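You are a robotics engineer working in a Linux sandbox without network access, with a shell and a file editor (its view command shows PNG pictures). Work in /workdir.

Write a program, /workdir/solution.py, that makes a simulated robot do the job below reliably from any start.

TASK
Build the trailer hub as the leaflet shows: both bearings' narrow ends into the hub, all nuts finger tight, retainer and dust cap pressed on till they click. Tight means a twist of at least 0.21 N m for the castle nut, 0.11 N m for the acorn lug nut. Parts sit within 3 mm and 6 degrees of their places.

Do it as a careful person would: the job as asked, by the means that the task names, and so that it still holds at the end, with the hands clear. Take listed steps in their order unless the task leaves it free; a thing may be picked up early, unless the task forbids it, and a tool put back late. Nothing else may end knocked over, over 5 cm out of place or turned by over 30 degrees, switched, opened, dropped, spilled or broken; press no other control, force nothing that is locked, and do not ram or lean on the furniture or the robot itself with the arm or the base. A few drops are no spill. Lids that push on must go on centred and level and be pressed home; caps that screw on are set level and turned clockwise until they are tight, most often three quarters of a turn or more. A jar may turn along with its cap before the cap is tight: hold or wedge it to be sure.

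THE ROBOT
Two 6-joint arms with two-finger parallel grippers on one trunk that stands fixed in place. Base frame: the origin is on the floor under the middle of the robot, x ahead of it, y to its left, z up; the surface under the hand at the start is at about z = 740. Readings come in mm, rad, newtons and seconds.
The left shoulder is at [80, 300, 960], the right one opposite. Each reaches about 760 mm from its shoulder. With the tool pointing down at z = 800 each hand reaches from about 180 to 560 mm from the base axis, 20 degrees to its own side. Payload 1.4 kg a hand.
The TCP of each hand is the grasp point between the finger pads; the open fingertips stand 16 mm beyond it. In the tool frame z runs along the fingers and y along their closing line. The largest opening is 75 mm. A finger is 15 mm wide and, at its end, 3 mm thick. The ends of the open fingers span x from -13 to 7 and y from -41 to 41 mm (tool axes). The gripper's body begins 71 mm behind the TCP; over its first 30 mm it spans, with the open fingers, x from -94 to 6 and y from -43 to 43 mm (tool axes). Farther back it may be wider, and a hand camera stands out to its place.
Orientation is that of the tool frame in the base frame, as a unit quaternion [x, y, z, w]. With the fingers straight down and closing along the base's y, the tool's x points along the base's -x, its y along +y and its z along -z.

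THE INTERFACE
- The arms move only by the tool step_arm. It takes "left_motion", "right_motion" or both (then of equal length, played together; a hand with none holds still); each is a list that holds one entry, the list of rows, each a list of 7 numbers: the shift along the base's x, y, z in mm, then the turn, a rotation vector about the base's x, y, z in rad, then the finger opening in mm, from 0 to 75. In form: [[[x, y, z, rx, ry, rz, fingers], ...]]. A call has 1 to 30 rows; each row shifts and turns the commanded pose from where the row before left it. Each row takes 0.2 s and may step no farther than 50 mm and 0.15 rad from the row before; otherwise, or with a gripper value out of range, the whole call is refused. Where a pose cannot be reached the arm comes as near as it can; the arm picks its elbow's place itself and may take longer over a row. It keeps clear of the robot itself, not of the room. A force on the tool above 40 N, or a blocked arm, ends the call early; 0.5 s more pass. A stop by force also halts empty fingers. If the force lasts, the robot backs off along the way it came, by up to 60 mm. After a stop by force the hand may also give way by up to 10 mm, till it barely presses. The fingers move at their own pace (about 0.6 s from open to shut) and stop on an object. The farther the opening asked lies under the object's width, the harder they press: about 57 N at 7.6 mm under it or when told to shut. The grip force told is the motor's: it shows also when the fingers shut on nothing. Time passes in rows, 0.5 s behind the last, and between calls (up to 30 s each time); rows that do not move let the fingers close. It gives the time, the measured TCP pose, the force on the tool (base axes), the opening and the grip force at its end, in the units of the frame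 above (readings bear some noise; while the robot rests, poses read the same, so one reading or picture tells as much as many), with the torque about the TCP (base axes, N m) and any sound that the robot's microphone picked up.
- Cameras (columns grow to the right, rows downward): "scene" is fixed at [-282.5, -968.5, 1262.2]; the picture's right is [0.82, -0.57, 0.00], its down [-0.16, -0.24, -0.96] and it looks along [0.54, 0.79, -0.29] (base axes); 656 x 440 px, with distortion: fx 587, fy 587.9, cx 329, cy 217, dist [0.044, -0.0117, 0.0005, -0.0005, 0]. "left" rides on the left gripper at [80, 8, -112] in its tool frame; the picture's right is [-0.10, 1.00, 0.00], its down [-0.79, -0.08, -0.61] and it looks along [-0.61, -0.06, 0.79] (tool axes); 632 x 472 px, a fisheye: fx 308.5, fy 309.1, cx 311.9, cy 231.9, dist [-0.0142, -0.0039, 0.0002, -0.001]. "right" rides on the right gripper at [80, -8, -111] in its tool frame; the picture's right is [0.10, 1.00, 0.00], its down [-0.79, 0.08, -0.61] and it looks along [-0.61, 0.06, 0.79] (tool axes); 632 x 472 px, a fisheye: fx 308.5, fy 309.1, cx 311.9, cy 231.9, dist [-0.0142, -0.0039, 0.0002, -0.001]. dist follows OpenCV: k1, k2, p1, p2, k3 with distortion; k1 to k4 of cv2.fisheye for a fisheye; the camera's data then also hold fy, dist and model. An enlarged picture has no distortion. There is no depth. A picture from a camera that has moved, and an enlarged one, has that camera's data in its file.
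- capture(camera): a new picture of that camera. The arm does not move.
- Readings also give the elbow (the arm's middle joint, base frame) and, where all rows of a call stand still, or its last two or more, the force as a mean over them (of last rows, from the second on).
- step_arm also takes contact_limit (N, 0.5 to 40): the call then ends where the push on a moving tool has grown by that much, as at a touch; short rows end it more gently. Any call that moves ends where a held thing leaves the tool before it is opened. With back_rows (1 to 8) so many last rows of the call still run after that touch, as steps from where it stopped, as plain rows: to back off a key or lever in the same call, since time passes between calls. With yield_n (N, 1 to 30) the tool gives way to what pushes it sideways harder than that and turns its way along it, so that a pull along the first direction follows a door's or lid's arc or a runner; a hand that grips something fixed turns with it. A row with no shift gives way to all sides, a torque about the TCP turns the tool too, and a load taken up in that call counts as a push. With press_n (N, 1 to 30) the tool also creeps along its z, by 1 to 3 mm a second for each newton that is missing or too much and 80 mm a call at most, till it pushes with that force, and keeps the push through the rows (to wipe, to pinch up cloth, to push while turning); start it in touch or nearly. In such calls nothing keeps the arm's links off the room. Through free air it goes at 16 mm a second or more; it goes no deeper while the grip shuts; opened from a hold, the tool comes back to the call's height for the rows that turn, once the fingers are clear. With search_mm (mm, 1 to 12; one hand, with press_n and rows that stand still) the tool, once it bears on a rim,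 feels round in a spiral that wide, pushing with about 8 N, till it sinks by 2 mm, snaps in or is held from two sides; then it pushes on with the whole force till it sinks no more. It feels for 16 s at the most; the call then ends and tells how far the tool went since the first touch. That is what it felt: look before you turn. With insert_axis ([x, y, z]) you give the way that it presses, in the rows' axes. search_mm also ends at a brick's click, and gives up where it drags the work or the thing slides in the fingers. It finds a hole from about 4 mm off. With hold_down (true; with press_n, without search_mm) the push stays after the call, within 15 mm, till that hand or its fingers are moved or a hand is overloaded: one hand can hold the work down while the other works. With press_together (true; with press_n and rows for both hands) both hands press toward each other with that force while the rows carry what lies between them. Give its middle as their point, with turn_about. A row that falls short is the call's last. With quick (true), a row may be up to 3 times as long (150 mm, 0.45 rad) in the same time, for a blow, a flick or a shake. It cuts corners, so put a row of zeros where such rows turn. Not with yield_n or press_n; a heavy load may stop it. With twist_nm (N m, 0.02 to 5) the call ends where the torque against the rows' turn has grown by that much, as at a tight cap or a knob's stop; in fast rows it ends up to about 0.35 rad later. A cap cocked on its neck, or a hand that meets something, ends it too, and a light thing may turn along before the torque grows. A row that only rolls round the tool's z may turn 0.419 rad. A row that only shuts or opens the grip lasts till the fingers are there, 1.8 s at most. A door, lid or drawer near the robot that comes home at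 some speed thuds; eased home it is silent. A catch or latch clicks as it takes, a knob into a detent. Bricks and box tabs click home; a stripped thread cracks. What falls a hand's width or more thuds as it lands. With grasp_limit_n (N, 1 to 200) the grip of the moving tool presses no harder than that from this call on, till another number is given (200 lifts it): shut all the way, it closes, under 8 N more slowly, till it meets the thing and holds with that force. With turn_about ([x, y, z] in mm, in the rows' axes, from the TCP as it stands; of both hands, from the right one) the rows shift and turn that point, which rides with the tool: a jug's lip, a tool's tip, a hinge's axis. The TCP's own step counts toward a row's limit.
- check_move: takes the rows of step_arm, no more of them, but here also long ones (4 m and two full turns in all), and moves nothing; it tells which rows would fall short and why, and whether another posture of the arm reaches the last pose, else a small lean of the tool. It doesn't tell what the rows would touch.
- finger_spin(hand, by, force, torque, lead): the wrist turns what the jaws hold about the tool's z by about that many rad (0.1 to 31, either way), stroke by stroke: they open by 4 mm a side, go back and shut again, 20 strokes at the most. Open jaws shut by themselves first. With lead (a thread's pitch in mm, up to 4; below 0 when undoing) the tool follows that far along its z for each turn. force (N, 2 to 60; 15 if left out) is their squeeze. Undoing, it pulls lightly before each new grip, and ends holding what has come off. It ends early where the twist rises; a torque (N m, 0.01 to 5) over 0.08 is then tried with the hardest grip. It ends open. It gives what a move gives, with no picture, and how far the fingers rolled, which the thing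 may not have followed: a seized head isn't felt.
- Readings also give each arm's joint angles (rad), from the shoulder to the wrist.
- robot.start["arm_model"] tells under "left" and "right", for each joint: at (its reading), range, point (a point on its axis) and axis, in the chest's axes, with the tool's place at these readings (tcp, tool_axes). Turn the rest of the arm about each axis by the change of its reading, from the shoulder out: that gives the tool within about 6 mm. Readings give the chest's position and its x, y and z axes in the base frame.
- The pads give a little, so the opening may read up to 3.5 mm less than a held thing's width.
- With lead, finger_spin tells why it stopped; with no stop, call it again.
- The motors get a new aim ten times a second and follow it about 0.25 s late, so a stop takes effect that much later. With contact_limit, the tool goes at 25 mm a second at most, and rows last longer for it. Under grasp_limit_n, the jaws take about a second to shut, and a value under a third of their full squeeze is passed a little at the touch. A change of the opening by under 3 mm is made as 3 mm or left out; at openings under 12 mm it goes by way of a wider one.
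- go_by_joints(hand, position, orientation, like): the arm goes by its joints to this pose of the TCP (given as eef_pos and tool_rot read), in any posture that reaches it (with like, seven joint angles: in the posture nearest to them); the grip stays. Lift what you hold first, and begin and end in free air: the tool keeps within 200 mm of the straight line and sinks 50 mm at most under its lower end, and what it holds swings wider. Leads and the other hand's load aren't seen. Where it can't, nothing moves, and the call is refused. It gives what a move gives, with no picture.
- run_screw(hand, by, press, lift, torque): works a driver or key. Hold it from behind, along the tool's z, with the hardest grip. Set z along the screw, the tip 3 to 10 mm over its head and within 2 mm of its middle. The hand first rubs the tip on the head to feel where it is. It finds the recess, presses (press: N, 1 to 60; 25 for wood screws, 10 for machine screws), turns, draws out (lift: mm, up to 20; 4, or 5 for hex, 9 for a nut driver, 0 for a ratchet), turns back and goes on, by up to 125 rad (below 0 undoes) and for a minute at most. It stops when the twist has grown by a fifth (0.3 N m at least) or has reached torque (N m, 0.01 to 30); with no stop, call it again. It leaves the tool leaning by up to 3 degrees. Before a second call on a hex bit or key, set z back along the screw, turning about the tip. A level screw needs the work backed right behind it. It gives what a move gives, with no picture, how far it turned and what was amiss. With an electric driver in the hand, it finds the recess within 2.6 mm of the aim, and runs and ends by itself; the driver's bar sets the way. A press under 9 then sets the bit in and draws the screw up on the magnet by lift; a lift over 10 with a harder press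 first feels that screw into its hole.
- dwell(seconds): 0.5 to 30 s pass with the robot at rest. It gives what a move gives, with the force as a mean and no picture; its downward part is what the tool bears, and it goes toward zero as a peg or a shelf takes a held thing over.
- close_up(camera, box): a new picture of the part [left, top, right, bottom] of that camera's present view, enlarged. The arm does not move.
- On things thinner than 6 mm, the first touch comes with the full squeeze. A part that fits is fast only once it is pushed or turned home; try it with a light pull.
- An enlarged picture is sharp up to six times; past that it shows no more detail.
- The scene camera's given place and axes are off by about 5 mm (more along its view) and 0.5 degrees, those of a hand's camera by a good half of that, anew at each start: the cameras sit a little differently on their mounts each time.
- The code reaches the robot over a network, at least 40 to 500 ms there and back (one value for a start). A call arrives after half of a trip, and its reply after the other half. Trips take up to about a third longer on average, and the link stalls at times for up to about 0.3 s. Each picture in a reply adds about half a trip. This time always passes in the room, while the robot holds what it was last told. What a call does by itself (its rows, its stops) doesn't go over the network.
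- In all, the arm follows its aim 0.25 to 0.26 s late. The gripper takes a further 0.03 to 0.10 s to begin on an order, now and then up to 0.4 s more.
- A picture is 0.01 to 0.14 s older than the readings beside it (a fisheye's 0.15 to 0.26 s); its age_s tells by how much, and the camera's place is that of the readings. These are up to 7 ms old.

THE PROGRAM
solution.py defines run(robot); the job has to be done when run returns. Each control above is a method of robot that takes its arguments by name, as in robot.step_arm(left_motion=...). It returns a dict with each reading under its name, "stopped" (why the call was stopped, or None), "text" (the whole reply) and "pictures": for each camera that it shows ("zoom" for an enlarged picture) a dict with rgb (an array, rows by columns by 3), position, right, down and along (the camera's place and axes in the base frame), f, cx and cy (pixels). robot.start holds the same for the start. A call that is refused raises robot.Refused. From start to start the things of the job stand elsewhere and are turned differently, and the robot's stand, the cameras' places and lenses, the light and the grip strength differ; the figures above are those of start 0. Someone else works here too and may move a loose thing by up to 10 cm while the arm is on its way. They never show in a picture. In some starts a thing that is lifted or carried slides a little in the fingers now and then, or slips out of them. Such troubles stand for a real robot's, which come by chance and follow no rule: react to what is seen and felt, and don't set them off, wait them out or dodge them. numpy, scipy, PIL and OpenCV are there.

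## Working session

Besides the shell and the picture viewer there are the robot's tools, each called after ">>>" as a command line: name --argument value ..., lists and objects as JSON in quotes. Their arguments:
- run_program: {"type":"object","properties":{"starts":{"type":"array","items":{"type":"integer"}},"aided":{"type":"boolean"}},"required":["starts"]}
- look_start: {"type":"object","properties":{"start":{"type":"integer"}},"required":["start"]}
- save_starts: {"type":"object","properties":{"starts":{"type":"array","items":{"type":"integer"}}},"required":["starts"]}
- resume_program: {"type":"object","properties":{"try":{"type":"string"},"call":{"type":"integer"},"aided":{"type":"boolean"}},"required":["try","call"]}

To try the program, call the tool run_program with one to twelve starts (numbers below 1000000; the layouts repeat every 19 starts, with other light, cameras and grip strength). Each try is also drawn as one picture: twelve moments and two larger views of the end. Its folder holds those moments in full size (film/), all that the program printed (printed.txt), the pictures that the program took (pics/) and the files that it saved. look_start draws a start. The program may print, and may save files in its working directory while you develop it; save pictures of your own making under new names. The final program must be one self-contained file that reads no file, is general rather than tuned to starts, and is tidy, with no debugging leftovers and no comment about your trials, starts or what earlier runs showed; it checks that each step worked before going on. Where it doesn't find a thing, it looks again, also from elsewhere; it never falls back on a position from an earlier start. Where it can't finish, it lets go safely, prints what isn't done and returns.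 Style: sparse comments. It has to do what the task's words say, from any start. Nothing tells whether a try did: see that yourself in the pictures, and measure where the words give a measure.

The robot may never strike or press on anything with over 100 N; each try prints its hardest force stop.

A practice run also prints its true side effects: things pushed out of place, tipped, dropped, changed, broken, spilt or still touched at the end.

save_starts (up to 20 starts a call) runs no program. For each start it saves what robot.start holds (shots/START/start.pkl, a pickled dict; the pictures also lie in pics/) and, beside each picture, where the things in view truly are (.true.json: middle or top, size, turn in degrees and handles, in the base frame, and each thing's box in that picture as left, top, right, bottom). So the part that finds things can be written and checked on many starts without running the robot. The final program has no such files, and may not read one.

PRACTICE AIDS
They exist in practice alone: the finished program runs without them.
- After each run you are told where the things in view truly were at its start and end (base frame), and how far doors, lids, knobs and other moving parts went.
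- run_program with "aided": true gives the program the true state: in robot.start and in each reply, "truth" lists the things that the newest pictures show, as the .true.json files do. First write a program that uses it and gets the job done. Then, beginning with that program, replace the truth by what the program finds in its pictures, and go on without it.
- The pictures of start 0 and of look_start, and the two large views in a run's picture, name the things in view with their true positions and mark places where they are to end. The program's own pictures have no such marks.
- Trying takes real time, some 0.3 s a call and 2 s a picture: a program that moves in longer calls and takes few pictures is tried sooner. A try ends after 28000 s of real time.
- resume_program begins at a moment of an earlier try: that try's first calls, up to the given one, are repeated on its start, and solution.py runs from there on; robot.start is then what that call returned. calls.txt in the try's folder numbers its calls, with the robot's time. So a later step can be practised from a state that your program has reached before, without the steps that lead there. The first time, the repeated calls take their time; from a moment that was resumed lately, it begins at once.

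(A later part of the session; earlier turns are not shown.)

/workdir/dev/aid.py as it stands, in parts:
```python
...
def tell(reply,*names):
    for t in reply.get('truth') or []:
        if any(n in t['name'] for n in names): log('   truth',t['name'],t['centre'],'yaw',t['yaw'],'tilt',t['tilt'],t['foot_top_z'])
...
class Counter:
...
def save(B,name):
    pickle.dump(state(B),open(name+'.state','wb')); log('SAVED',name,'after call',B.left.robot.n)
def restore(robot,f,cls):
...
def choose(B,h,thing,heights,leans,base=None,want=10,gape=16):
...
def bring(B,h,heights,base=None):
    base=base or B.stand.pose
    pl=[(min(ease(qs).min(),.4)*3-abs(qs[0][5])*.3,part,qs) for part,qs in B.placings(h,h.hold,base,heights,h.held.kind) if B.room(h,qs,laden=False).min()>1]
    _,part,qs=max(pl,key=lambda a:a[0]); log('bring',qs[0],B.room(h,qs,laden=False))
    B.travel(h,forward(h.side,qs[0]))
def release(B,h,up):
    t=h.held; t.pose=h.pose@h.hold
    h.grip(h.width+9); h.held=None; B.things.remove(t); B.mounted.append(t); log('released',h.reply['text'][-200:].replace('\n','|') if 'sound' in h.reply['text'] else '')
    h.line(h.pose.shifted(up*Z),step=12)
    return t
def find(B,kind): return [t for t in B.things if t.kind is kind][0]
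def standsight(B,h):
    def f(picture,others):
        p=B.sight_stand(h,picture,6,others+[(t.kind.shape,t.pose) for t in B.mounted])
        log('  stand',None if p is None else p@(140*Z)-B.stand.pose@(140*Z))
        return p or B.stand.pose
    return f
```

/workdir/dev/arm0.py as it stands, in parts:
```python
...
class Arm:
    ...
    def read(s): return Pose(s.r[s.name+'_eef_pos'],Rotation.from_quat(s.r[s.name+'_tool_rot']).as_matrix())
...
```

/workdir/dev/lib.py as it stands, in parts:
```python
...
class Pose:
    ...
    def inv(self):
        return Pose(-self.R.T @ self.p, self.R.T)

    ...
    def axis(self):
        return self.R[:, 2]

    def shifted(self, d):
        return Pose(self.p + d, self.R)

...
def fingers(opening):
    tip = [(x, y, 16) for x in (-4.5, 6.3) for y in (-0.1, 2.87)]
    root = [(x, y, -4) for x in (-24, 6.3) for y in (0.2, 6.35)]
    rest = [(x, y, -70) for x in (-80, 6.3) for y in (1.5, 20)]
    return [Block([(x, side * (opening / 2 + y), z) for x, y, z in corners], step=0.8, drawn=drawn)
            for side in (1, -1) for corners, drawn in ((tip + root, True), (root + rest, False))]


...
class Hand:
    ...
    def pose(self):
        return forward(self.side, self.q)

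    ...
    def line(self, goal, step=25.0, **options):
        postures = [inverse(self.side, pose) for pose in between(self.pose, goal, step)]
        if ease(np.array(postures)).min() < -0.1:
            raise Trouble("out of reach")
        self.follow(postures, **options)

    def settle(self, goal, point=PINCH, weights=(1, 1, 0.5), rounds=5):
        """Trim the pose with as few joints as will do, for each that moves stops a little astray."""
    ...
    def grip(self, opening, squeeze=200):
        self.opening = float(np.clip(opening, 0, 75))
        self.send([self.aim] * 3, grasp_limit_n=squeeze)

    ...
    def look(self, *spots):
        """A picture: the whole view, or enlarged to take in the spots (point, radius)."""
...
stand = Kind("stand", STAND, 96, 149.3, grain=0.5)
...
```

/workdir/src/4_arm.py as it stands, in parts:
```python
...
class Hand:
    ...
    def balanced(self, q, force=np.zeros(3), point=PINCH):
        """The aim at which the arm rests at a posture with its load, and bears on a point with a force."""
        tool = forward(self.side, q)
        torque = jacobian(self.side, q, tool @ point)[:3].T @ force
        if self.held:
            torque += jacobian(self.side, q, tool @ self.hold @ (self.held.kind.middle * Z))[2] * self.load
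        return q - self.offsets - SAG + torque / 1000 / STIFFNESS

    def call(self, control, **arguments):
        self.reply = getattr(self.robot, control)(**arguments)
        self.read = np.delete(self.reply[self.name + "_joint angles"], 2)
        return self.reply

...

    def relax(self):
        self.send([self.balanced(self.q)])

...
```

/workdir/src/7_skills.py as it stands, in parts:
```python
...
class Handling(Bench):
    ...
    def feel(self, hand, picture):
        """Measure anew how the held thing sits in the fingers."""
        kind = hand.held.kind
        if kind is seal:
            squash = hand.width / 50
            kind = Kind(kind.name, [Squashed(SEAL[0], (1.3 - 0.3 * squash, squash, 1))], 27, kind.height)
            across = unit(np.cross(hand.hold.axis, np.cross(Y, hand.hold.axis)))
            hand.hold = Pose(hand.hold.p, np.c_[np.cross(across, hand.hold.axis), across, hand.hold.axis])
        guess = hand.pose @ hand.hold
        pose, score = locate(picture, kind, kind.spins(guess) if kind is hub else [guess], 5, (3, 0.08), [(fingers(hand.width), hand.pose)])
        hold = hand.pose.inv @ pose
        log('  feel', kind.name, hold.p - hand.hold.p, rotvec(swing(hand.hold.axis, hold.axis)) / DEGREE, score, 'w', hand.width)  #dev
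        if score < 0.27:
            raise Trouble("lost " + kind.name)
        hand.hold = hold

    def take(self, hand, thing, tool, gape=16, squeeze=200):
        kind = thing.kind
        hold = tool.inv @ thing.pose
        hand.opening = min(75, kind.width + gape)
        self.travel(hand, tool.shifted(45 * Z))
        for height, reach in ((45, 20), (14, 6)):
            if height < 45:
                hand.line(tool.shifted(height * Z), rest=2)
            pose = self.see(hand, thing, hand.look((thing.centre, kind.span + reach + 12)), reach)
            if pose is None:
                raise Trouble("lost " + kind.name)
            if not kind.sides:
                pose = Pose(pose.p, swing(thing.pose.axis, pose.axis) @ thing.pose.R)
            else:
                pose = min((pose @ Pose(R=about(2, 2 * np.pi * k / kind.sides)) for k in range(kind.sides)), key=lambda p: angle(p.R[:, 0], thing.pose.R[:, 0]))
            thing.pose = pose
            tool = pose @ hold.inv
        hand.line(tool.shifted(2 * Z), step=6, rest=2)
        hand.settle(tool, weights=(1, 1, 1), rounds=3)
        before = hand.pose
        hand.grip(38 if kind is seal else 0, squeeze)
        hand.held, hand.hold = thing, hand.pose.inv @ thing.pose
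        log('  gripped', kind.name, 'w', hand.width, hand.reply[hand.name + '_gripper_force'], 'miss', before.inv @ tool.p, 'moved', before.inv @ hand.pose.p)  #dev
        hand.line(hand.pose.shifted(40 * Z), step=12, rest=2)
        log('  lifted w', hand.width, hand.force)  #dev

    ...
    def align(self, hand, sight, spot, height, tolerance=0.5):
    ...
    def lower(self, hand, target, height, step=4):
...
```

```bash
cd /workdir && cat dev/aid.py dev/devtools.py dev/x1.py dev/x2.py dev/x3.py build.py m.sh raw.sh; ls runs start0 start0/pics
```

```text
from lib import *
import lib
STANDS=[(445,97),(505,150),(400,250),(445,150),(500,300),(490,310),(480,275),(510,215),(455,285),(535,145),(430,280),(450,140),(500,210),(440,100),(435,150),(455,100),(500,150),(490,220),(440,260)]
import pickle,os,re
def layout(): return int(re.search(r'start(\d+)',os.getcwd()).group(1))%19
def kind_of(t):
    n=t['name']
    if 'bearing' in n: return outer if t['tilt']>120 else inner
    return {'hub grease seal':seal,'alloy wheel hub':hub,'spindle washer':washer,'castle nut':castle,'nut retainer':retainer,'hub dust cap':cap,'acorn lug nut':lug}.get(n)
def from_truth(B,T):
    for t in T:
        k=kind_of(t)
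        if k is None: continue
        R=about(2,t['yaw']*DEGREE)
        B.things.append(Thing(k,Pose(np.array(t['centre'])-R@[0,0,k.middle],R)))
def tell(reply,*names):
    for t in reply.get('truth') or []:
        if any(n in t['name'] for n in names): log('   truth',t['name'],t['centre'],'yaw',t['yaw'],'tilt',t['tilt'],t['foot_top_z'])
def state(B):
    return dict(hands=[dict(offsets=h.offsets,load=h.load,mount=(h.mount.p,h.mount.R),given=(h.given.p,h.given.R),aim=h.aim,adrift=h.adrift,opening=h.opening,held=B.things.index(h.held) if h.held else None,hold=(h.hold.p,h.hold.R) if h.hold else None,lens=h.lens) for h in B.hands],
      things=[(t.kind.name,t.pose.p,t.pose.R) for t in B.things],mounted=[(t.kind.name,t.pose.p,t.pose.R) for t in B.mounted],stand=(B.stand.pose.p,B.stand.pose.R),
      sightings=[(h.name,r,s.p,s.R) for h,r,s in B.sightings],fixtures=B.fixtures)
class Counter:
    def __init__(s,robot): s.r=robot; s.n=0; s.start=robot.start; s.Refused=robot.Refused
    def __getattr__(s,k):
        def f(**kw): s.n+=1; return getattr(s.r,k)(**kw)
        return f
def save(B,name):
    pickle.dump(state(B),open(name+'.state','wb')); log('SAVED',name,'after call',B.left.robot.n)
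def restore(robot,f,cls):
    S=pickle.load(open(f,'rb')); K={k.name:k for k in vars(lib).values() if isinstance(k,Kind)}
    robot.start['pictures']=dict(left=S['hands'][0]['lens'],right=S['hands'][1]['lens'])
    B=cls(robot)
    B.things=[Thing(K[n],Pose(p,R)) for n,p,R in S['things']]; B.mounted=[Thing(K[n],Pose(p,R)) for n,p,R in S['mounted']]; B.stand=Thing(stand,Pose(*S['stand']))
    B.sightings=[(getattr(B,n),r,Pose(p,R)) for n,r,p,R in S['sightings']]; B.fixtures=S['fixtures']
    for h,s in zip(B.hands,S['hands']):
        h.offsets,h.load,h.mount,h.aim,h.adrift,h.opening=s['offsets'],s.get('load',0),Pose(*s['mount']),s['aim'],s['adrift'],s['opening']
        h.given=Pose(*s['given'])
        h.held=None if s['held'] is None else B.things[s['held']]; h.hold=Pose(*s['hold']) if s['hold'] else None
    return B
def choose(B,h,thing,heights,leans,base=None,want=10,gape=16):
    best=None; base=base or B.stand.pose
    for lean,tool in B.grasps(thing,np.array(leans)*DEGREE):
        room=B.rate_grasp(h,thing,tool,gape)
        if room is None or room.min()<0.3: continue
        hold=tool.inv@thing.pose
        pl=list(B.placings(h,hold,base,heights,thing.kind))
        if not pl: continue
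        q=inverse(h.side,tool)
        cost=abs(lean/DEGREE-want)/10+abs(q[5])*.5-min(ease(q),.4)*3-min(room[1:].min(),10)*.1
        if best is None or cost<best[0]: best=cost,lean,tool,room
    log('choose',thing.kind.name,best and (best[1]/DEGREE,best[3],inverse(h.side,best[2])))
    return best[2]
def bring(B,h,heights,base=None):
    base=base or B.stand.pose
    pl=[(min(ease(qs).min(),.4)*3-abs(qs[0][5])*.3,part,qs) for part,qs in B.placings(h,h.hold,base,heights,h.held.kind) if B.room(h,qs,laden=False).min()>1]
    _,part,qs=max(pl,key=lambda a:a[0]); log('bring',qs[0],B.room(h,qs,laden=False))
    B.travel(h,forward(h.side,qs[0]))
def release(B,h,up):
    t=h.held; t.pose=h.pose@h.hold
    h.grip(h.width+9); h.held=None; B.things.remove(t); B.mounted.append(t); log('released',h.reply['text'][-200:].replace('\n','|') if 'sound' in h.reply['text'] else '')
    h.line(h.pose.shifted(up*Z),step=12)
    return t
def find(B,kind): return [t for t in B.things if t.kind is kind][0]
def standsight(B,h):
    def f(picture,others):
        p=B.sight_stand(h,picture,6,others+[(t.kind.shape,t.pose) for t in B.mounted])
        log('  stand',None if p is None else p@(140*Z)-B.stand.pose@(140*Z))
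        return p or B.stand.pose
    return f
import numpy as np, cv2, os, pickle, time
np.set_printoptions(precision=2, suppress=True, linewidth=220)
class D: n=0; on=True; clock=lambda: 0; sink=None; raw=0; keep=True
def fmt(a): return '%.2f'%a if isinstance(a,(float,np.floating)) else a
def log(*a):
    if D.on:
        with open('log.txt','a') as f: print('%6.1f'%D.clock(),*map(fmt,a),file=f)
def overlay(patch,items,label='',size=340):
    import lib
    scale=size/patch.rgb.shape[0]
    im=cv2.resize(patch.rgb[:,:,::-1].copy(),(size,size),interpolation=cv2.INTER_CUBIC if scale>1 else cv2.INTER_AREA)
    im=(255*(im/255.)**0.75).astype(np.uint8)
    for it in items:
        shape,pose=it[:2]; others=it[2] if len(it)>2 else ()
        P,T=lib.outline_of(shape,pose,patch.pose.p,others)
        if not len(P): continue
        uv,n,_=patch.project(pose@P,T@pose.R.T)
        for (u,v),(a,b) in zip((uv+.5)*scale-.5,n):
            cv2.line(im,(int((u-b)*16),int((v+a)*16)),(int((u+b)*16),int((v-a)*16)),(0,0,255),1,cv2.LINE_AA,4)
    cv2.putText(im,label,(3,14),0,0.45,(0,255,255),1)
    return im
def trace(name,patch,items,score=0):
    if not D.on and D.sink is None: return
    D.n+=1
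    im=overlay(patch,items,'%d %s %.2f t%.0f'%(D.n,name,score,D.clock()))
    if D.sink is not None: D.sink.append(im)
    else:
        os.makedirs('tr',exist_ok=True); cv2.imwrite('tr/%03d_%s.jpg'%(D.n,name.replace(' ','')),im)
def keep(obj):
    if D.on and D.keep:
        os.makedirs('raw',exist_ok=True); D.raw+=1; pickle.dump(obj,open('raw/%03d.pkl'%D.raw,'wb'))
def sheet(ims,cols,f='/tmp/m.png',size=None):
    if size: ims=[cv2.resize(i,(size,int(size*i.shape[0]/i.shape[1])),interpolation=cv2.INTER_AREA) for i in ims]
    h=max(i.shape[0] for i in ims); w=max(i.shape[1] for i in ims)
    M=np.zeros(((len(ims)+cols-1)//cols*h,cols*w,3),np.uint8)
    for k,i in enumerate(ims): M[k//cols*h:k//cols*h+i.shape[0],k%cols*w:k%cols*w+i.shape[1]]=i
    cv2.imwrite(f,M)
from aid import *
def run(robot):
    robot=Counter(robot); B=Bench(robot); n=layout()
    from_truth(B,pickle.load(open('/workdir/dev/truth.pkl','rb'))[n])
    B.stand=Thing(stand,Pose([*STANDS[n],TABLE]))
    B.fixtures.append(solid([760,200,TABLE],0,270,(70,400)))
    for h in B.hands:
        h.anchor(); log('anchored',h.read-h.aim,h.reply['text'][-300:].replace('\n','|') if h is B.left else '')
        h.line(Pose([*h.pose.p[:2],960],h.pose.R))
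        pics=[]
        for p in ([330,380,970],[400,250,970],[300,200,970]):
            B.travel(h,Pose(np.array(p)*[1,h.side,1],DOWN)); pics.append(h.look())
        B.fix_camera(h,pics)
        B.study_stand(h,5 if h is B.left else 3)
        B.travel(h,Pose([300,350*h.side,980],DOWN))
    save(B,'calibrated')
    h=B.left
    for k in range(4):
        g=Pose(B.stand.pose.p+[0,0,200],tool_axes(B.random.uniform(-.7,.7),0.3))
        if not B.usable(h,g): continue
        B.travel(h,g); log('arrive',h.pose@PINCH-g@PINCH); h.settle(g); log('settled',h.pose@PINCH-g@PINCH,np.degrees(rotvec(h.pose.R@g.R.T)),h.bias*1e3)
        p=B.sight_stand(h,h.look((B.stand.centre,125)),8,[(fingers(75),h.pose)])
        log('stand top off',p@(149*Z)-B.stand.pose@(149*Z),np.degrees(rotvec(p.R@B.stand.pose.R.T)))
        g=g.shifted([0,0,-5]); h.line(g); log('down5',h.pose@PINCH-g@PINCH)
from aid import *
def run(robot):
    robot=Counter(robot); B=restore(robot,'/workdir/runs/011_start2/calibrated.state',Handling); h=B.left
    spot=(B.stand.centre,110); sight=standsight(B,h)
    t=find(B,seal); B.take(h,t,choose(B,h,t,[162,100,58],[-15],want=-15))
    bring(B,h,[162,100,58]); T=B.align(h,sight,spot,158,2); B.lower(h,T,74,15); T=B.align(h,sight,(B.stand.pose@(60*Z),55),72)
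    B.lower(h,T,66); h.look((B.stand.pose@(65*Z),45)); tell(vars(h),'seal'); release(B,h,20); h.look((B.stand.pose@(65*Z),45)); h.line(h.pose.shifted(80*Z)); tell(vars(h),'seal')
    t=find(B,inner); B.take(h,t,choose(B,h,t,[162,100,68],[0,10,20,30],want=0))
    bring(B,h,[162,100,68]); T=B.align(h,sight,spot,154,1); B.lower(h,T,135); T=B.align(h,sight,spot,134)
    B.lower(h,T,124); B.lower(h,T,100,8); B.lower(h,T,72,8); B.lower(h,T,65); release(B,h,90); h.look(spot); tell(vars(h),'bearing','seal')
    save(B,'inner')
    t=find(B,hub); B.take(h,t,choose(B,h,t,[160,100,57],[10,20],want=10))
    h.settle(h.pose); log(h.aim-h.read)
    save(B,'hub')
    h.look(); B.feel(h,h.look((h.pose@h.hold@(50*Z),90)))
from aid import *
def run(robot):
    robot=Counter(robot); B=restore(robot,'/workdir/runs/011_start2/calibrated.state',Handling); h=B.left
    t=find(B,seal); tool=choose(B,h,t,[162,100,68],[0],want=0)
    h.opening=66; B.travel(h,tool.shifted(40*Z))
    for w in (34,29,24,'wall'):
        pose=B.see(h,t,h.look((t.centre,55)),20); tool=tool.shifted(pose.p-t.pose.p); t.pose=pose
        g=tool
        if w=='wall': g=tool@Pose([0,22,0]); h.opening=22; h.line(g.shifted(20*Z)); w=0
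        h.line(g,step=8,rest=2); h.settle(g,rounds=2)
        h.grip(w); log(w,h.width,h.reply['left_gripper_force']); tell(h.reply,'seal')
        for z in (4,8):
            h.line(g.shifted(z*Z),step=3); log(z,h.width,h.reply['left_gripper_force']); tell(h.reply,'seal')
        h.call('dwell',seconds=6); tell(h.reply,'seal'); h.look((h.pose@PINCH,50))
        if w: h.grip(66); h.line(g.shifted(40*Z))
import sys,glob,re
src=''.join(open(f).read() for f in sorted(glob.glob('/workdir/src/*.py')))
open('/workdir/dev/lib.py','w').write(src)
if len(sys.argv)>1 and sys.argv[1]=='final':
    out=''.join(l for l in src.splitlines(True) if not l.rstrip().endswith('#dev'))
    open('/workdir/solution.py','w').write(out.rstrip()+'\n')
elif len(sys.argv)>1:
    import shutil,time,os
    d='/workdir/dev/snap/%d'%time.time(); os.makedirs(d,exist_ok=True); open(d+'/lib.py','w').write(src)
    open('/workdir/solution.py','w').write("import sys; sys.path[:0]=['%s','/workdir/dev']\nfrom lib import *\nfrom devtools import *\n"%d+open(sys.argv[1]).read())
#!/bin/bash
# m.sh run cols size [first last]
python3 - "$@" <<'P'
import sys,glob,cv2; sys.path.insert(0,'/workdir/dev')
from devtools import sheet
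r=glob.glob('/workdir/runs/'+sys.argv[1]+'*')[0]; fs=sorted(glob.glob(r+'/tr/*.jpg'))
if len(sys.argv)>5: fs=[f for f in fs if int(sys.argv[4])<=int(f.split('/')[-1][:3])<=int(sys.argv[5])]
elif len(sys.argv)>4: fs=[f for f in fs if any(k in f.split('/')[-1] for k in sys.argv[4].split(','))]
sheet([cv2.imread(f) for f in fs],int(sys.argv[2]),size=int(sys.argv[3]))
P
#!/bin/bash
# raw.sh run cols size n n n
python3 - "$@" <<'P'
import sys,glob,cv2,pickle,numpy as np; sys.path.insert(0,'/workdir/dev')
from devtools import sheet
r=glob.glob('/workdir/runs/'+sys.argv[1]+'*')[0]; fs=sorted(glob.glob(r+'/raw/*.pkl'))
if len(sys.argv)>4: fs=[fs[int(k)-(int(k)>0)] for k in sys.argv[4:]]
ims=[]
for f in fs:
    d=pickle.load(open(f,'rb')); im=(255*(d['data']['rgb'][:,:,::-1]/255.)**.75).astype(np.uint8).copy(); cv2.putText(im,'%s t%.0f'%(f[-7:-4],d['t']),(5,25),0,0.8,(0,255,255),2); ims.append(im)
sheet(ims,int(sys.argv[2]),size=int(sys.argv[3]))
P
runs:
002_start0
003_start0
004_start0
005_start0
005_start5
006_start0
007_start1
007_start2
008_start0
008_start1
009_start0
009_start1
009_start3
009_start5
010_start13
010_start2
011_start2
012_start2
013_start2
014_start2
015_start2
016_start2
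017_start2

start0:
pics

start0/pics:
000_left.json
000_left.png
000_right.json
000_right.png
000_scene.json
000_scene.png
```

View /workdir/start0/pics/000_scene.png

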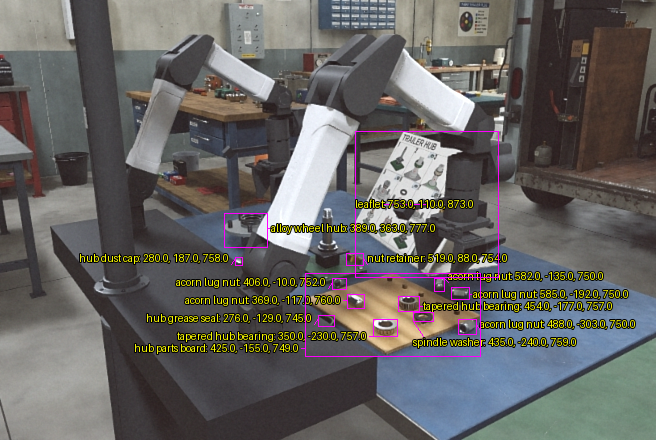

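```bash
cd /workdir && cat runs/017_start2/log.txt | cut -c1-200 | tail -50; ls runs/017_start2 runs/017_start2/*/ | head -60; cat runs/011_start2/calls.txt | tail -30 | cut -c1-160
```

```text
  78.1 choose grease seal (np.float64(0.0), array([ 2.2 , 14.2 , 23.13, 25.56], dtype=float32), array([-0.47,  0.31,  2.51,  0.33,  1.57,  0.49]))
  78.1   travel left [244.57 370.82 798.5 ] attempts 0 n 29
  82.2   see grease seal [ 6.02  0.52 -0.77] z 739.43 tilt 0.99 0.84
  84.7    settle [ 4.68  3.99  0.61  0.34 -0.88 -0.04] [ -6.48 -10.47   0.   -14.71   0.    -6.78]
  85.8    settle [-2.06 -1.14 -0.63 -0.46  0.53  0.01] [ 0.    7.63 -0.    3.27  0.    2.43]
  88.4 34 34.20 1.00
  88.4    truth hub grease seal [241.0, 371.0, 745.0] yaw -84.00 tilt 0 [740.0, 750.0]
  89.9 4 34.20 1.80
  89.9    truth hub grease seal [247.0, 374.0, 751.0] yaw -84.00 tilt 1 [745.0, 757.0]
  91.2 8 34.20 1.80
  91.2    truth hub grease seal [241.0, 371.0, 753.0] yaw -84.00 tilt 1 [748.0, 759.0]
  97.9    truth hub grease seal [240.0, 370.0, 754.0] yaw -84.00 tilt 1 [748.0, 759.0]
 100.9   see grease seal [-7.16 -1.1   1.  ] z 740.43 tilt 1.20 0.85
 103.6    settle [ 3.78  1.64  0.93  0.07 -0.31  0.09] [  0.   -11.86   0.    -5.39   0.     6.41]
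 104.7    settle [-1.89 -0.5  -0.27 -0.46  0.73 -0.04] [ 0.    4.19 -0.    3.85  0.   -6.93]
 107.5 29 27.50 5.10
 107.5    truth hub grease seal [236.0, 372.0, 745.0] yaw -80.00 tilt 0 [740.0, 750.0]
 108.8 4 27.50 5.30
 108.8    truth hub grease seal [243.0, 376.0, 750.0] yaw -80.00 tilt 1 [745.0, 756.0]
 110.1 8 27.50 5.10
 110.1    truth hub grease seal [238.0, 373.0, 753.0] yaw -80.00 tilt 0 [748.0, 758.0]
 116.8    truth hub grease seal [237.0, 373.0, 753.0] yaw -80.00 tilt 0 [748.0, 758.0]
 119.9   see grease seal [-2.19  4.17 -0.42] z 740.01 tilt 1.33 0.82
 122.5    settle [ 4.67  3.05  0.73  0.24 -0.63  0.06] [ -2.73 -11.45   0.   -11.86   0.     0.  ]
 123.6    settle [-1.22 -0.11 -0.51 -0.29  0.56  0.01] [-2.44  5.91  0.    0.    0.    0.  ]
runs/017_start2:
calls.txt
film
film.png
log.txt
pics
printed.txt
raw
solution.py
tr

runs/017_start2/film/:
00_71s.png
01_78s.png
02_85s.png
03_85s.png
04_90s.png
05_98s.png
06_104s.png
07_110s.png
08_117s.png
09_117s.png
10_124s.png
11_127s.png

runs/017_start2/pics/:
050_zoom.json
050_zoom.png
061_zoom.json
061_zoom.png
064_zoom.json
064_zoom.png
075_zoom.json
075_zoom.png
078_zoom.json
078_zoom.png

runs/017_start2/raw/:
001.pkl
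002.pkl
003.pkl
004.pkl
005.pkl

runs/017_start2/tr/:
001_greaseseal.jpg
002_greaseseal.jpg
003_greaseseal.jpg
27 57.6 s step_arm
28 57.8 s capture
29 62.3 s step_arm
30 62.5 s close_up
31 67.7 s step_arm
32 67.9 s close_up
33 71.0 s step_arm
34 71.1 s close_up
35 78.1 s step_arm
36 80.8 s step_arm
37 81.9 s step_arm
38 83.0 s step_arm
39 84.0 s step_arm
40 85.2 s step_arm
41 85.3 s close_up
42 86.7 s step_arm
43 88.2 s step_arm
44 89.4 s step_arm
45 90.5 s step_arm
46 91.6 s step_arm
47 92.7 s step_arm
48 92.9 s close_up
49 94.2 s step_arm
50 96.5 s step_arm
51 96.7 s close_up
52 98.1 s step_arm
53 100.2 s step_arm
54 101.3 s step_arm
55 101.5 s close_up
56 102.8 s step_arm
```

```bash
cd /workdir && sed -i 's/hand.grip(38 if kind is seal else 0, squeeze)/hand.grip(34 if kind is seal else 0, squeeze)/' src/7_skills.py && cat > dev/x2.py <<'E'
from aid import *
def run(robot):
    robot=Counter(robot); B=restore(robot,'/workdir/runs/011_start2/calibrated.state',Handling); h=B.left
    spot=(B.stand.centre,110); sight=standsight(B,h)
    t=find(B,seal); B.take(h,t,choose(B,h,t,[162,100,70],[0],want=0))
    bring(B,h,[162,100,70]); T=B.align(h,sight,spot,158,2); tell(vars(h),'seal')
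    for z in (140,125,100,74): B.lower(h,T,z,10); tell(h.reply,'seal')
    T=B.align(h,sight,(B.stand.pose@(60*Z),55),72); tell(vars(h),'seal')
    B.lower(h,T,68); h.look((B.stand.pose@(65*Z),45)); tell(vars(h),'seal'); 
    h.opening=40; h.width; h.grip(60); t.pose=B.stand.pose@Pose(57.5*Z); h.held=None; B.things.remove(t); B.mounted.append(t); tell(h.reply,'seal')
    h.line(h.pose.shifted(20*Z)); h.look((B.stand.pose@(65*Z),45)); h.line(h.pose.shifted(80*Z)); tell(vars(h),'seal')
    save(B,'seal')
    t=find(B,inner); B.take(h,t,choose(B,h,t,[162,100,68],[0,10,20,30],want=0))
    bring(B,h,[162,100,68]); T=B.align(h,sight,spot,154,1); B.lower(h,T,135); T=B.align(h,sight,spot,134)
    for z,s in ((124,4),(100,8),(72,8),(65,4)): B.lower(h,T,z,s); tell(h.reply,'bearing','seal')
    release(B,h,90); h.look(spot); tell(vars(h),'bearing','seal')
    save(B,'inner')
    t=find(B,hub); B.take(h,t,choose(B,h,t,[160,100,57],[10,20],want=10))
    h.settle(h.pose); log(h.aim-h.read)
    save(B,'hub')
    h.look(); B.feel(h,h.look((h.pose@h.hold@(50*Z),90)))
E
python3 build.py dev/x2.py
```

```text
(no output)
```

>>> resume_program --try "011_start2" --call 35 --aided true

```text
start 2: the program ran to its end; ended at 195 s after 86 calls; force stops 0; side effects: wj hub is still touched; picture: runs/018_start2/film.png
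truly, at the start (base frame, mm): hub grease seal middle [244.0, 370.0, 745.0], turned -85.0 degrees; tapered hub bearing middle [337.0, -32.0, 757.0], turned -138.0 degrees; alloy wheel hub middle [392.0, 498.0, 777.0], turned 173.0 degrees; tapered hub bearing middle [266.0, -113.0, 757.0], turned -94.0 degrees; spindle washer middle [350.0, -130.0, 759.0], turned -94.0 degrees; castle nut middle [294.0, 305.0, 748.0], turned 57.0 degrees; nut retainer middle [568.0, -88.0, 747.0], turned 147.0 degrees; hub dust cap middle [252.0, 497.0, 758.0], turned 118.0 degrees; acorn lug nut middle [307.0, 225.0, 750.0], turned 170.0 degrees; acorn lug nut middle [437.0, -206.0, 750.0], turned 149.0 degrees; acorn lug nut middle [486.0, -3.0, 750.0], turned -9.0 degrees; acorn lug nut middle [235.0, 125.0, 750.0], turned -42.0 degrees; acorn lug nut middle [533.0, 172.0, 750.0], turned 120.0 degrees; hub parts board middle [347.0, -44.0, 749.0], turned -94.0 degrees; leaflet middle [707.0, 279.0, 873.0], turned -93.0 degrees
truly, at the end (base frame, mm): hub grease seal middle [401.0, 249.0, 806.0], turned -142.0 degrees; tapered hub bearing middle [400.0, 250.0, 822.0], turned -89.0 degrees; alloy wheel hub middle [380.0, 492.0, 793.0], turned 173.0 degrees; tapered hub bearing middle [266.0, -113.0, 757.0], turned -94.0 degrees; spindle washer middle [350.0, -130.0, 759.0], turned -94.0 degrees; castle nut middle [294.0, 305.0, 748.0], turned 57.0 degrees; hub dust cap middle [252.0, 497.0, 758.0], turned 118.0 degrees; acorn lug nut middle [307.0, 225.0, 750.0], turned 170.0 degrees; acorn lug nut middle [437.0, -206.0, 750.0], turned 149.0 degrees; acorn lug nut middle [486.0, -3.0, 750.0], turned -9.0 degrees; acorn lug nut middle [235.0, 125.0, 750.0], turned -42.0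 degrees; acorn lug nut middle [533.0, 172.0, 750.0], turned 120.0 degrees; hub parts board middle [347.0, -44.0, 749.0], turned -94.0 degrees; leaflet middle [707.0, 279.0, 873.0], turned -93.0 degrees
```

```bash
cd /workdir && cut -c1-190 runs/018_start2/log.txt | grep -v settle; ./raw.sh 018 4 400
```

```text
  78.1 choose grease seal (np.float64(0.0), array([ 2.2 , 14.2 , 23.13, 25.56], dtype=float32), array([-0.47,  0.31,  2.51,  0.33,  1.57,  0.49]))
  78.1   travel left [244.57 370.82 803.5 ] attempts 0 n 29
  82.2   see grease seal [ 5.78  0.33 -0.75] z 739.45 tilt 0.96 0.84
  84.1   see grease seal [ 0.62 -0.53 -0.83] z 738.62 tilt 1.18 0.79
  91.0   gripped grease seal w 34.20 1.40 miss [ 0.33  0.11 -0.23] moved [ 0.16 -0.11 -0.04]
  92.9   lifted w 34.20 [-0.7 -0.5 -2.1]
  92.9 bring [ 0.17  0.47  1.47  1.19  1.56 -0.03] [16.76  4.4   3.65]
  92.9   travel left [403.08 241.24 919.97] attempts 2 n 40
  98.0   feel grease seal [ 1.28 -0.21 -1.  ] [ 0.18  6.79 -0.05] 0.62 w 34.20
  98.0   stand [ 0.51 -1.6  -1.37]
  98.0   align [-0.95 -0.33  5.29] 6.71
 104.2   feel grease seal [-0.85 -0.06 -0.68] [ 0.51 -3.01 -0.05] 0.49 w 34.20
 104.2   stand [ 0.99 -0.97 -1.64]
 104.2   align [-0.6  -0.94  0.28] 3.20
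 105.9   feel grease seal [0.15 0.05 0.04] [-0.04  0.37  0.  ] 0.50 w 34.20
 105.9   stand [ 0.95 -1.33 -1.44]
 105.9   align [-0.79 -0.5   0.11] 0.40
 105.9    truth hub grease seal [399.0, 249.0, 899.0] yaw -151.00 tilt 4 [891.0, 906.0]
 108.0   lower to 140 at [ -0.3    1.27 138.71] F [ 0.  -0.1  1.3] w 45.40 None []
 108.0    truth hub grease seal [398.0, 250.0, 879.0] yaw -150.00 tilt 4 [872.0, 886.0]
 109.5   lower to 125 at [ -1.51  -0.28 123.36] F [-0.3  0.5  0.9] w 47.70 None []
 109.5    truth hub grease seal [397.0, 250.0, 864.0] yaw -149.00 tilt 4 [857.0, 871.0]
 111.2   lower to 100 at [-0.29  1.3  98.84] F [ 0.7 -1.   0.3] w 47.70 None []
 111.2    truth hub grease seal [398.0, 250.0, 840.0] yaw -150.00 tilt 4 [833.0, 847.0]
 112.9   lower to 74 at [-1.6  -0.72 72.15] F [-0.3  0.2  0.5] w 47.70 None []
 112.9    truth hub grease seal [397.0, 250.0, 814.0] yaw -150.00 tilt 4 [807.0, 821.0]
 112.9   feel grease seal [ 3.78  0.57 -3.25] [-0.13 -0.27  0.01] 0.50 w 47.70
 112.9   stand [ 1.78 -1.94 -0.67]
 112.9   align [-6.11  0.96  2.79] 0.75
 120.2   feel grease seal [ 0.06 -0.04 -0.04] [ 0.19  0.2  -0.01] 0.47 w 47.70
 120.2   stand [ 1.99 -1.4  -0.67]
 120.2   align [-2.47 -0.44  1.59] 0.80
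 126.2    truth hub grease seal [401.0, 248.0, 812.0] yaw -149.00 tilt 4 [805.0, 820.0]
 127.7   lower to 68 at [-1.6   0.8  73.23] F [-3.9  1.3  2.9] w 47.70 None []
 127.7    truth hub grease seal [401.0, 249.0, 812.0] yaw -149.00 tilt 4 [805.0, 820.0]
 129.9    truth hub grease seal [400.0, 249.0, 806.0] yaw -144.00 tilt 13 [795.0, 817.0]
 133.0    truth hub grease seal [400.0, 249.0, 806.0] yaw -144.00 tilt 13 [795.0, 817.0]
 133.0 SAVED seal after call 43
 133.0 choose inner bearing (np.float64(0.0), array([11.75, 23.75, 36.75, 40.  ], dtype=float32), array([ 0.89,  1.  ,  1.19,  0.95,  1.57, -0.12]))
 133.0   travel left [337.53 -32.85 813.05] attempts 6 n 31
 137.6   see inner bearing [ -5.85 -14.13   4.75] z 754.50 tilt 0.56 0.69
 139.5   see inner bearing [-1.66 -1.24  0.44] z 754.94 tilt 0.68 0.69
 146.3   gripped inner bearing w 41.30 53.00 miss [ 0.41 -0.3   1.05] moved [ 0.04  0.26 -0.01]
 148.2   lifted w 41.30 [-0.3  0.6 -2.1]
 148.2 bring [ 0.17  0.47  1.47  1.19  1.57 -0.01] [19.82  7.57  3.82]
 148.2   travel left [403.42 241.98 921.21] attempts 2 n 34
 152.7   feel inner bearing [ 0.57  0.51 -0.02] [ 0.6  -0.34 -0.  ] 0.68 w 41.30
 152.7   stand [ 0.51  1.37 -0.88]
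 152.7   align [-0.31  1.78  5.04] 0.32
 160.4   feel inner bearing [ 0.11  0.01 -0.12] [-0.06  0.04  0.  ] 0.66 w 41.30
 160.4   stand [ 0.83 -0.32 -0.41]
 160.4   align [ 0.07  1.51 -0.65] 0.33
 164.1   lower to 135 at [  0.49   0.9  132.51] F [ 0.7 -0.2  1.4] w 41.30 None []
 164.1   feel inner bearing [-0.02  0.03  0.12] [-0.14  0.15  0.  ] 0.60 w 41.30
 164.1   stand [ 1.16 -0.55 -1.01]
 164.1   align [-0.31  0.73 -1.09] 0.72
 168.5   lower to 124 at [  1.32  -0.24 121.65] F [-0.7  0.4  0.2] w 41.30 None []
 168.5    truth hub grease seal [400.0, 249.0, 806.0] yaw -144.00 tilt 13 [795.0, 817.0]
 168.5    truth tapered hub bearing [400.0, 250.0, 868.0] yaw -89.00 tilt 2 [860.0, 876.0]
 168.5    truth tapered hub bearing [266.0, -113.0, 757.0] yaw -94.00 tilt 180 [750.0, 764.0]
 170.2   lower to 100 at [ 1.85 -0.43 97.8 ] F [-0.1 -0.5  0.7] w 41.30 None []
 170.2    truth hub grease seal [400.0, 249.0, 806.0] yaw -144.00 tilt 13 [795.0, 817.0]
 170.2    truth tapered hub bearing [400.0, 250.0, 844.0] yaw -89.00 tilt 2 [836.0, 852.0]
 170.2    truth tapered hub bearing [266.0, -113.0, 757.0] yaw -94.00 tilt 180 [750.0, 764.0]
 172.1   lower to 72 at [ 2.54 -0.28 76.05] F [1.3 0.  4.6] w 41.00 None []
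 172.1    truth hub grease seal [400.0, 249.0, 806.0] yaw -143.00 tilt 12 [795.0, 817.0]
 172.1    truth tapered hub bearing [400.0, 250.0, 823.0] yaw -88.00 tilt 2 [815.0, 831.0]
 172.1    truth tapered hub bearing [266.0, -113.0, 757.0] yaw -94.00 tilt 180 [750.0, 764.0]
 173.8   lower to 65 at [ 2.65 -0.63 75.35] F [ 2.2 -1.4 11.9] w 41.00 None []
 173.8    truth hub grease seal [400.0, 249.0, 806.0] yaw -143.00 tilt 11 [796.0, 817.0]
 173.8    truth tapered hub bearing [400.0, 250.0, 823.0] yaw -88.00 tilt 2 [814.0, 831.0]
 173.8    truth tapered hub bearing [266.0, -113.0, 757.0] yaw -94.00 tilt 180 [750.0, 764.0]
 175.3 released 
 177.8    truth hub grease seal [401.0, 249.0, 806.0] yaw -142.00 tilt 12 [795.0, 817.0]
 177.8    truth tapered hub bearing [400.0, 250.0, 822.0] yaw -89.00 tilt 3 [814.0, 831.0]
 177.8    truth tapered hub bearing [266.0, -113.0, 757.0] yaw -94.00 tilt 180 [750.0, 764.0]
 177.8 SAVED inner after call 74
 177.8 choose hub (np.float64(10.0), array([40., 40., 40., 40.], dtype=float32), array([-0.54,  0.59,  1.73,  0.65,  1.58,  0.04]))
 177.8   travel left [391.22 497.5  858.51] attempts 2 n 39
 183.3   see hub [ 8.36 -1.4   0.99] z 740.49 tilt 0.97 0.87
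 185.5   see hub [ 1.22 -1.72  0.19] z 740.68 tilt 1.07 0.81
 192.3   gripped hub w 57.90 53.50 miss [ 0.32 -0.62  0.  ] moved [ 0.32 -0.36  0.31]
 194.2   lifted w 57.90 [-0.2 -0.5 -9.8]
 194.2 [-0.   -0.07 -0.04  0.02  0.   -0.  ]
 194.2 SAVED hub after call 84
 194.2   feel hub [-0.04  0.48  0.43] [-0.08 -0.11  0.01] 0.79 w 57.90
```

View /tmp/m.png

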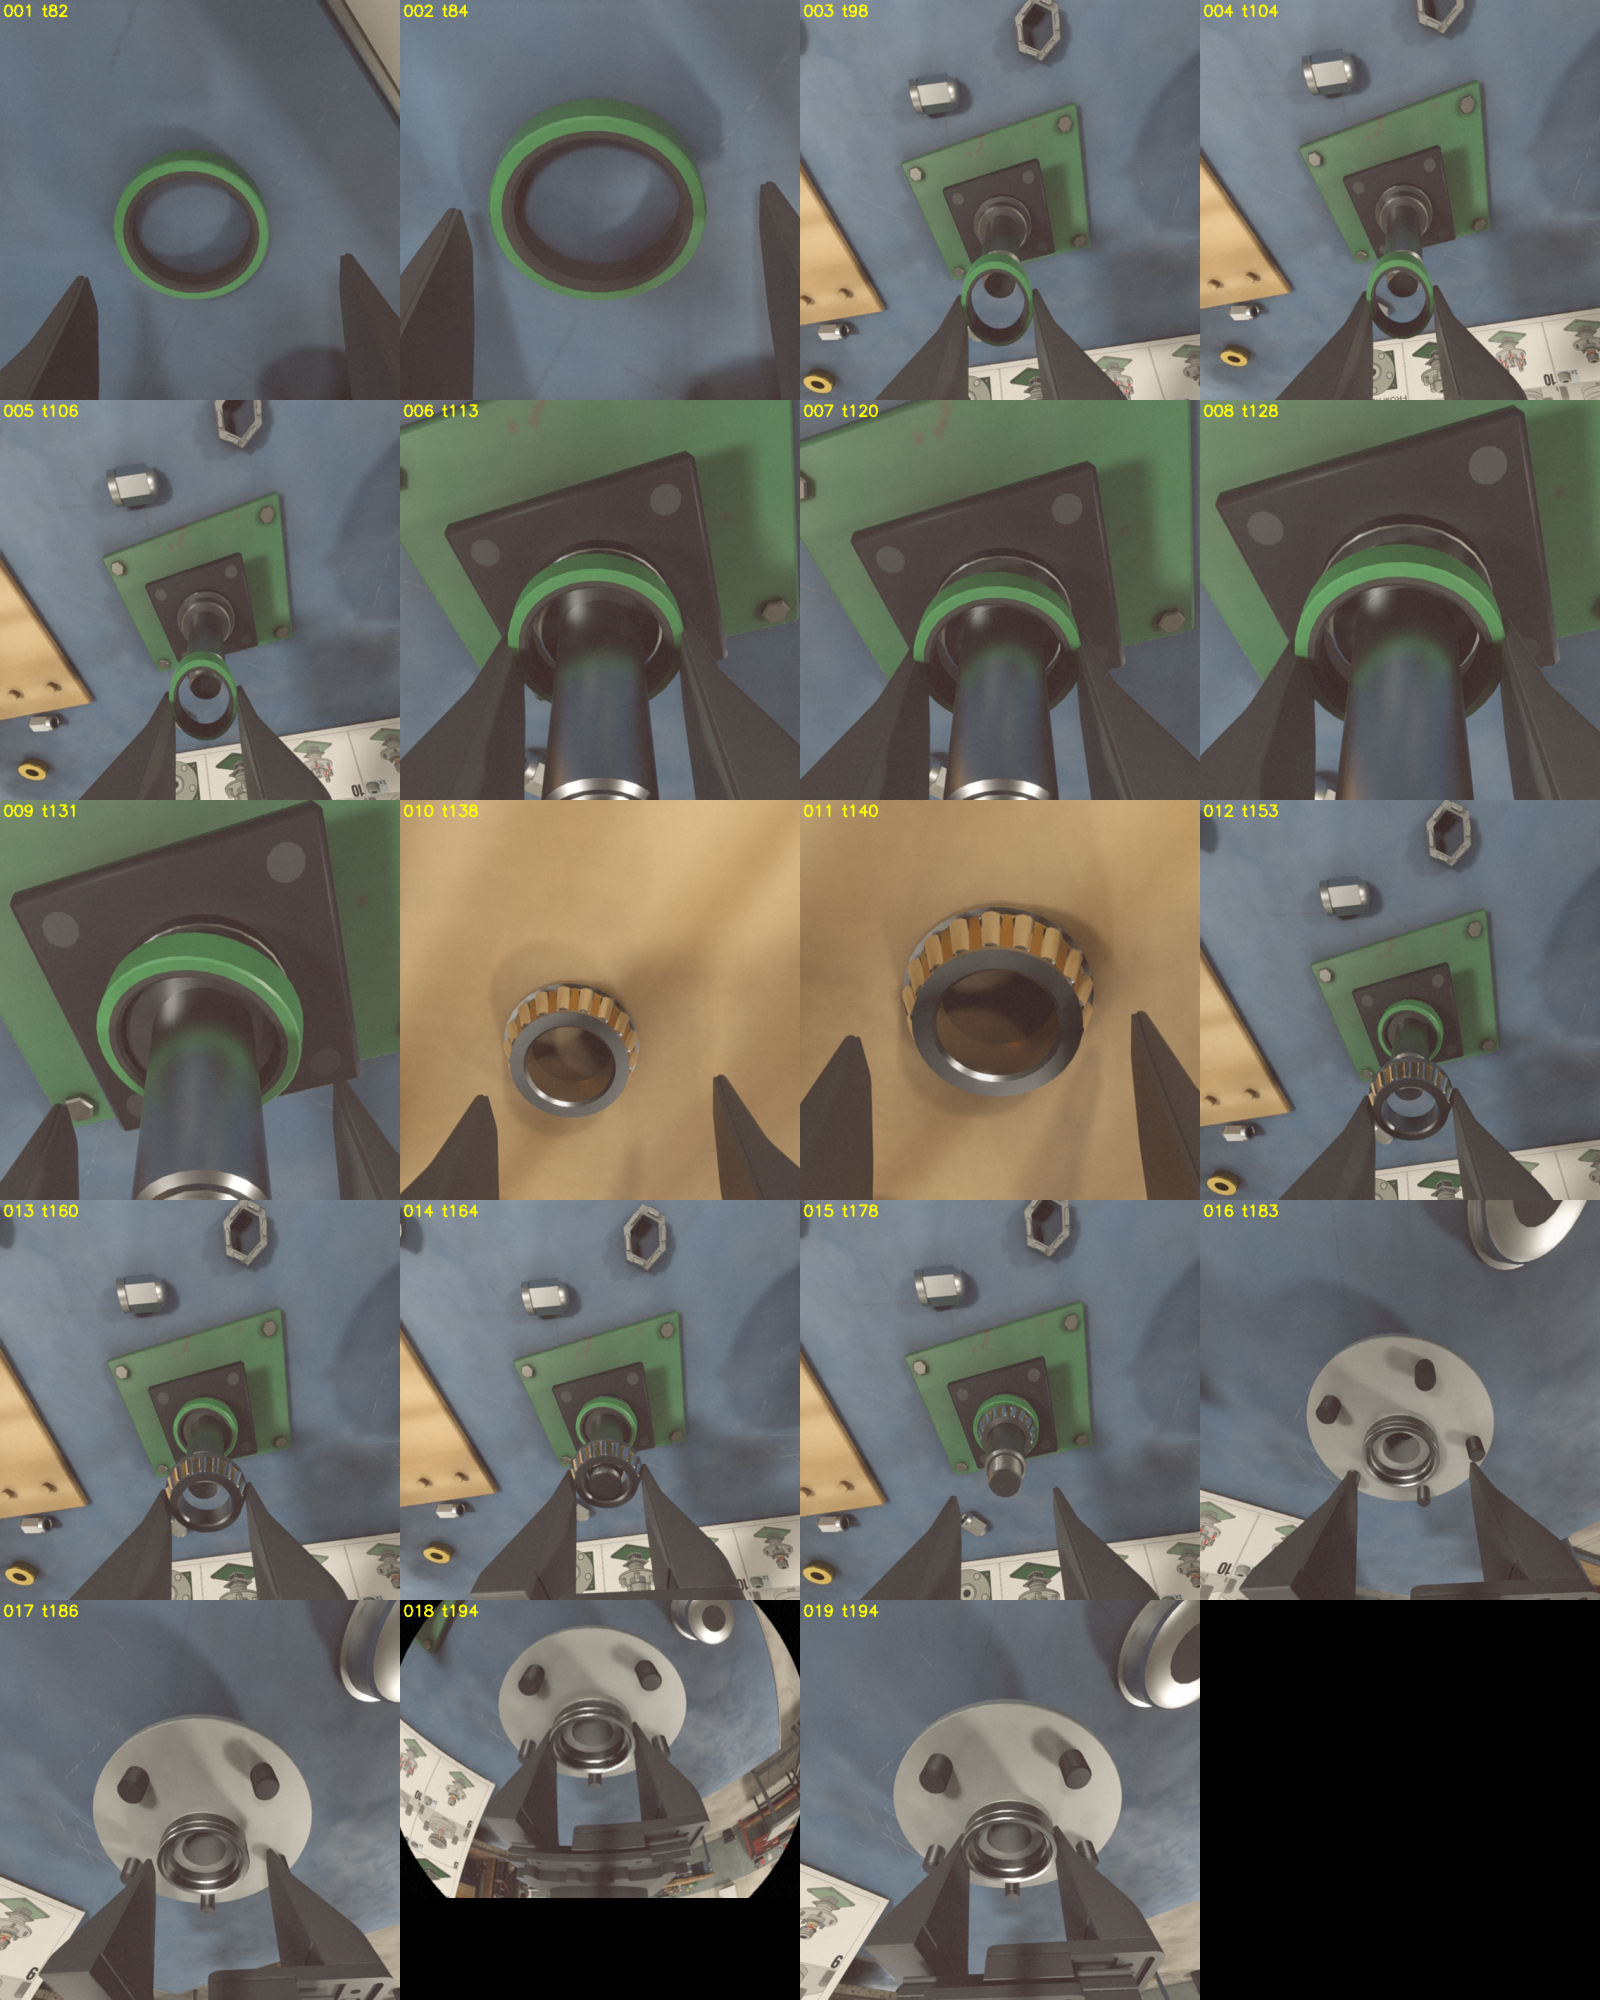

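```bash
cd /workdir && python3 - <<'E'
import re
s=open('src/4_arm.py').read()
s=s.replace('''    def relax(self):''','''    def press(self, force, axis=-Z, rows=3, **options):
        """Let the robot itself push along an axis; its commanded pose is not known afterwards."""
        self.call("step_arm", **{self.name + "_motion": [[[0, 0, 0, 0, 0, 0, self.opening]] * rows]}, press_n=force,
                  insert_axis=axis.tolist(), **options)
        log('  press', force, options, self.reply['text'].replace('\\n', '|')[:260], self.force)  #dev
        self.aim, self.adrift = self.balanced(self.q), True

    def relax(self):''')
open('src/4_arm.py','w').write(s)
s=open('src/7_skills.py').read()
s=s.replace("if kind is seal:\n            squash","if kind is seal and hand.width < 45:\n            squash")
open('src/7_skills.py','w').write(s)
E
cat > dev/x2.py <<'E'
from aid import *
def run(robot):
    robot=Counter(robot); B=restore(robot,'/workdir/runs/011_start2/calibrated.state',Handling); h=B.left
    spot=(B.stand.centre,110); sight=standsight(B,h)
    t=find(B,seal); B.take(h,t,choose(B,h,t,[162,100,70],[0],want=0))
    bring(B,h,[162,100,70]); hold=h.hold; tell(h.reply,'seal')
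    T=sight(h.look(spot),[(fingers(h.width),h.pose)])
    B.lower(h,T,120,10); B.lower(h,T,80,10); tell(h.reply,'seal')
    T=B.align(h,sight,(B.stand.pose@(60*Z),65),74); tell(vars(h),'seal'); log('grip',h.reply['left_gripper_force'])
    save(B,'sealabove')
    B.lower(h,T,66); h.look((B.stand.pose@(65*Z),45)); tell(vars(h),'seal'); 
    h.press(8,search_mm=3); tell(h.reply,'seal'); log(h.reply['text']); log(T.inv@(h.pose@h.hold.p)); log([k for k in h.reply])
    h.look((B.stand.pose@(65*Z),45))
    h.grip(60); t.pose=B.stand.pose@Pose(57.5*Z); h.held=None; B.things.remove(t); B.mounted.append(t); tell(h.reply,'seal')
    h.line(h.pose.shifted(20*Z)); h.look((B.stand.pose@(65*Z),45)); h.line(h.pose.shifted(80*Z)); tell(vars(h),'seal')
    save(B,'seal')
E
python3 build.py dev/x2.py
```

```text
(no output)
```

>>> resume_program --try "011_start2" --call 35 --aided true

```text
start 2: the program ran to its end; ended at 136 s after 31 calls; force stops 0; side effects: none; picture: runs/019_start2/film.png
truly, at the start (base frame, mm): hub grease seal middle [244.0, 370.0, 745.0], turned -85.0 degrees; tapered hub bearing middle [337.0, -32.0, 757.0], turned -138.0 degrees; alloy wheel hub middle [392.0, 498.0, 777.0], turned 173.0 degrees; tapered hub bearing middle [266.0, -113.0, 757.0], turned -94.0 degrees; spindle washer middle [350.0, -130.0, 759.0], turned -94.0 degrees; castle nut middle [294.0, 305.0, 748.0], turned 57.0 degrees; nut retainer middle [568.0, -88.0, 747.0], turned 147.0 degrees; hub dust cap middle [252.0, 497.0, 758.0], turned 118.0 degrees; acorn lug nut middle [307.0, 225.0, 750.0], turned 170.0 degrees; acorn lug nut middle [437.0, -206.0, 750.0], turned 149.0 degrees; acorn lug nut middle [486.0, -3.0, 750.0], turned -9.0 degrees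; acorn lug nut middle [235.0, 125.0, 750.0], turned -42.0 degrees; acorn lug nut middle [533.0, 172.0, 750.0], turned 120.0 degrees; hub parts board middle [347.0, -44.0, 749.0], turned -94.0 degrees; leaflet middle [707.0, 279.0, 873.0], turned -93.0 degrees
truly, at the end (base frame, mm): hub grease seal middle [397.0, 251.0, 807.0], turned -149.0 degrees; tapered hub bearing middle [337.0, -32.0, 757.0], turned -138.0 degrees; alloy wheel hub middle [392.0, 498.0, 777.0], turned 173.0 degrees; tapered hub bearing middle [266.0, -113.0, 757.0], turned -94.0 degrees; spindle washer middle [350.0, -130.0, 759.0], turned -94.0 degrees; castle nut middle [294.0, 305.0, 748.0], turned 57.0 degrees; nut retainer middle [568.0, -88.0, 747.0], turned 147.0 degrees; hub dust cap middle [252.0, 497.0, 758.0], turned 118.0 degrees; acorn lug nut middle [307.0, 225.0, 750.0], turned 170.0 degrees; acorn lug nut middle [437.0, -206.0, 750.0], turned 149.0 degrees; acorn lug nut middle [486.0, -3.0, 750.0], turned -9.0 degrees; acorn lug nut middle [235.0, 125.0, 750.0], turned -42.0 degrees; acorn lug nut middle [533.0, 172.0, 750.0], turned 120.0 degrees; leaflet middle [707.0, 279.0, 873.0], turned -93.0 degrees; hub parts board middle [347.0, -44.0, 749.0], turned -94.0 degrees
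```

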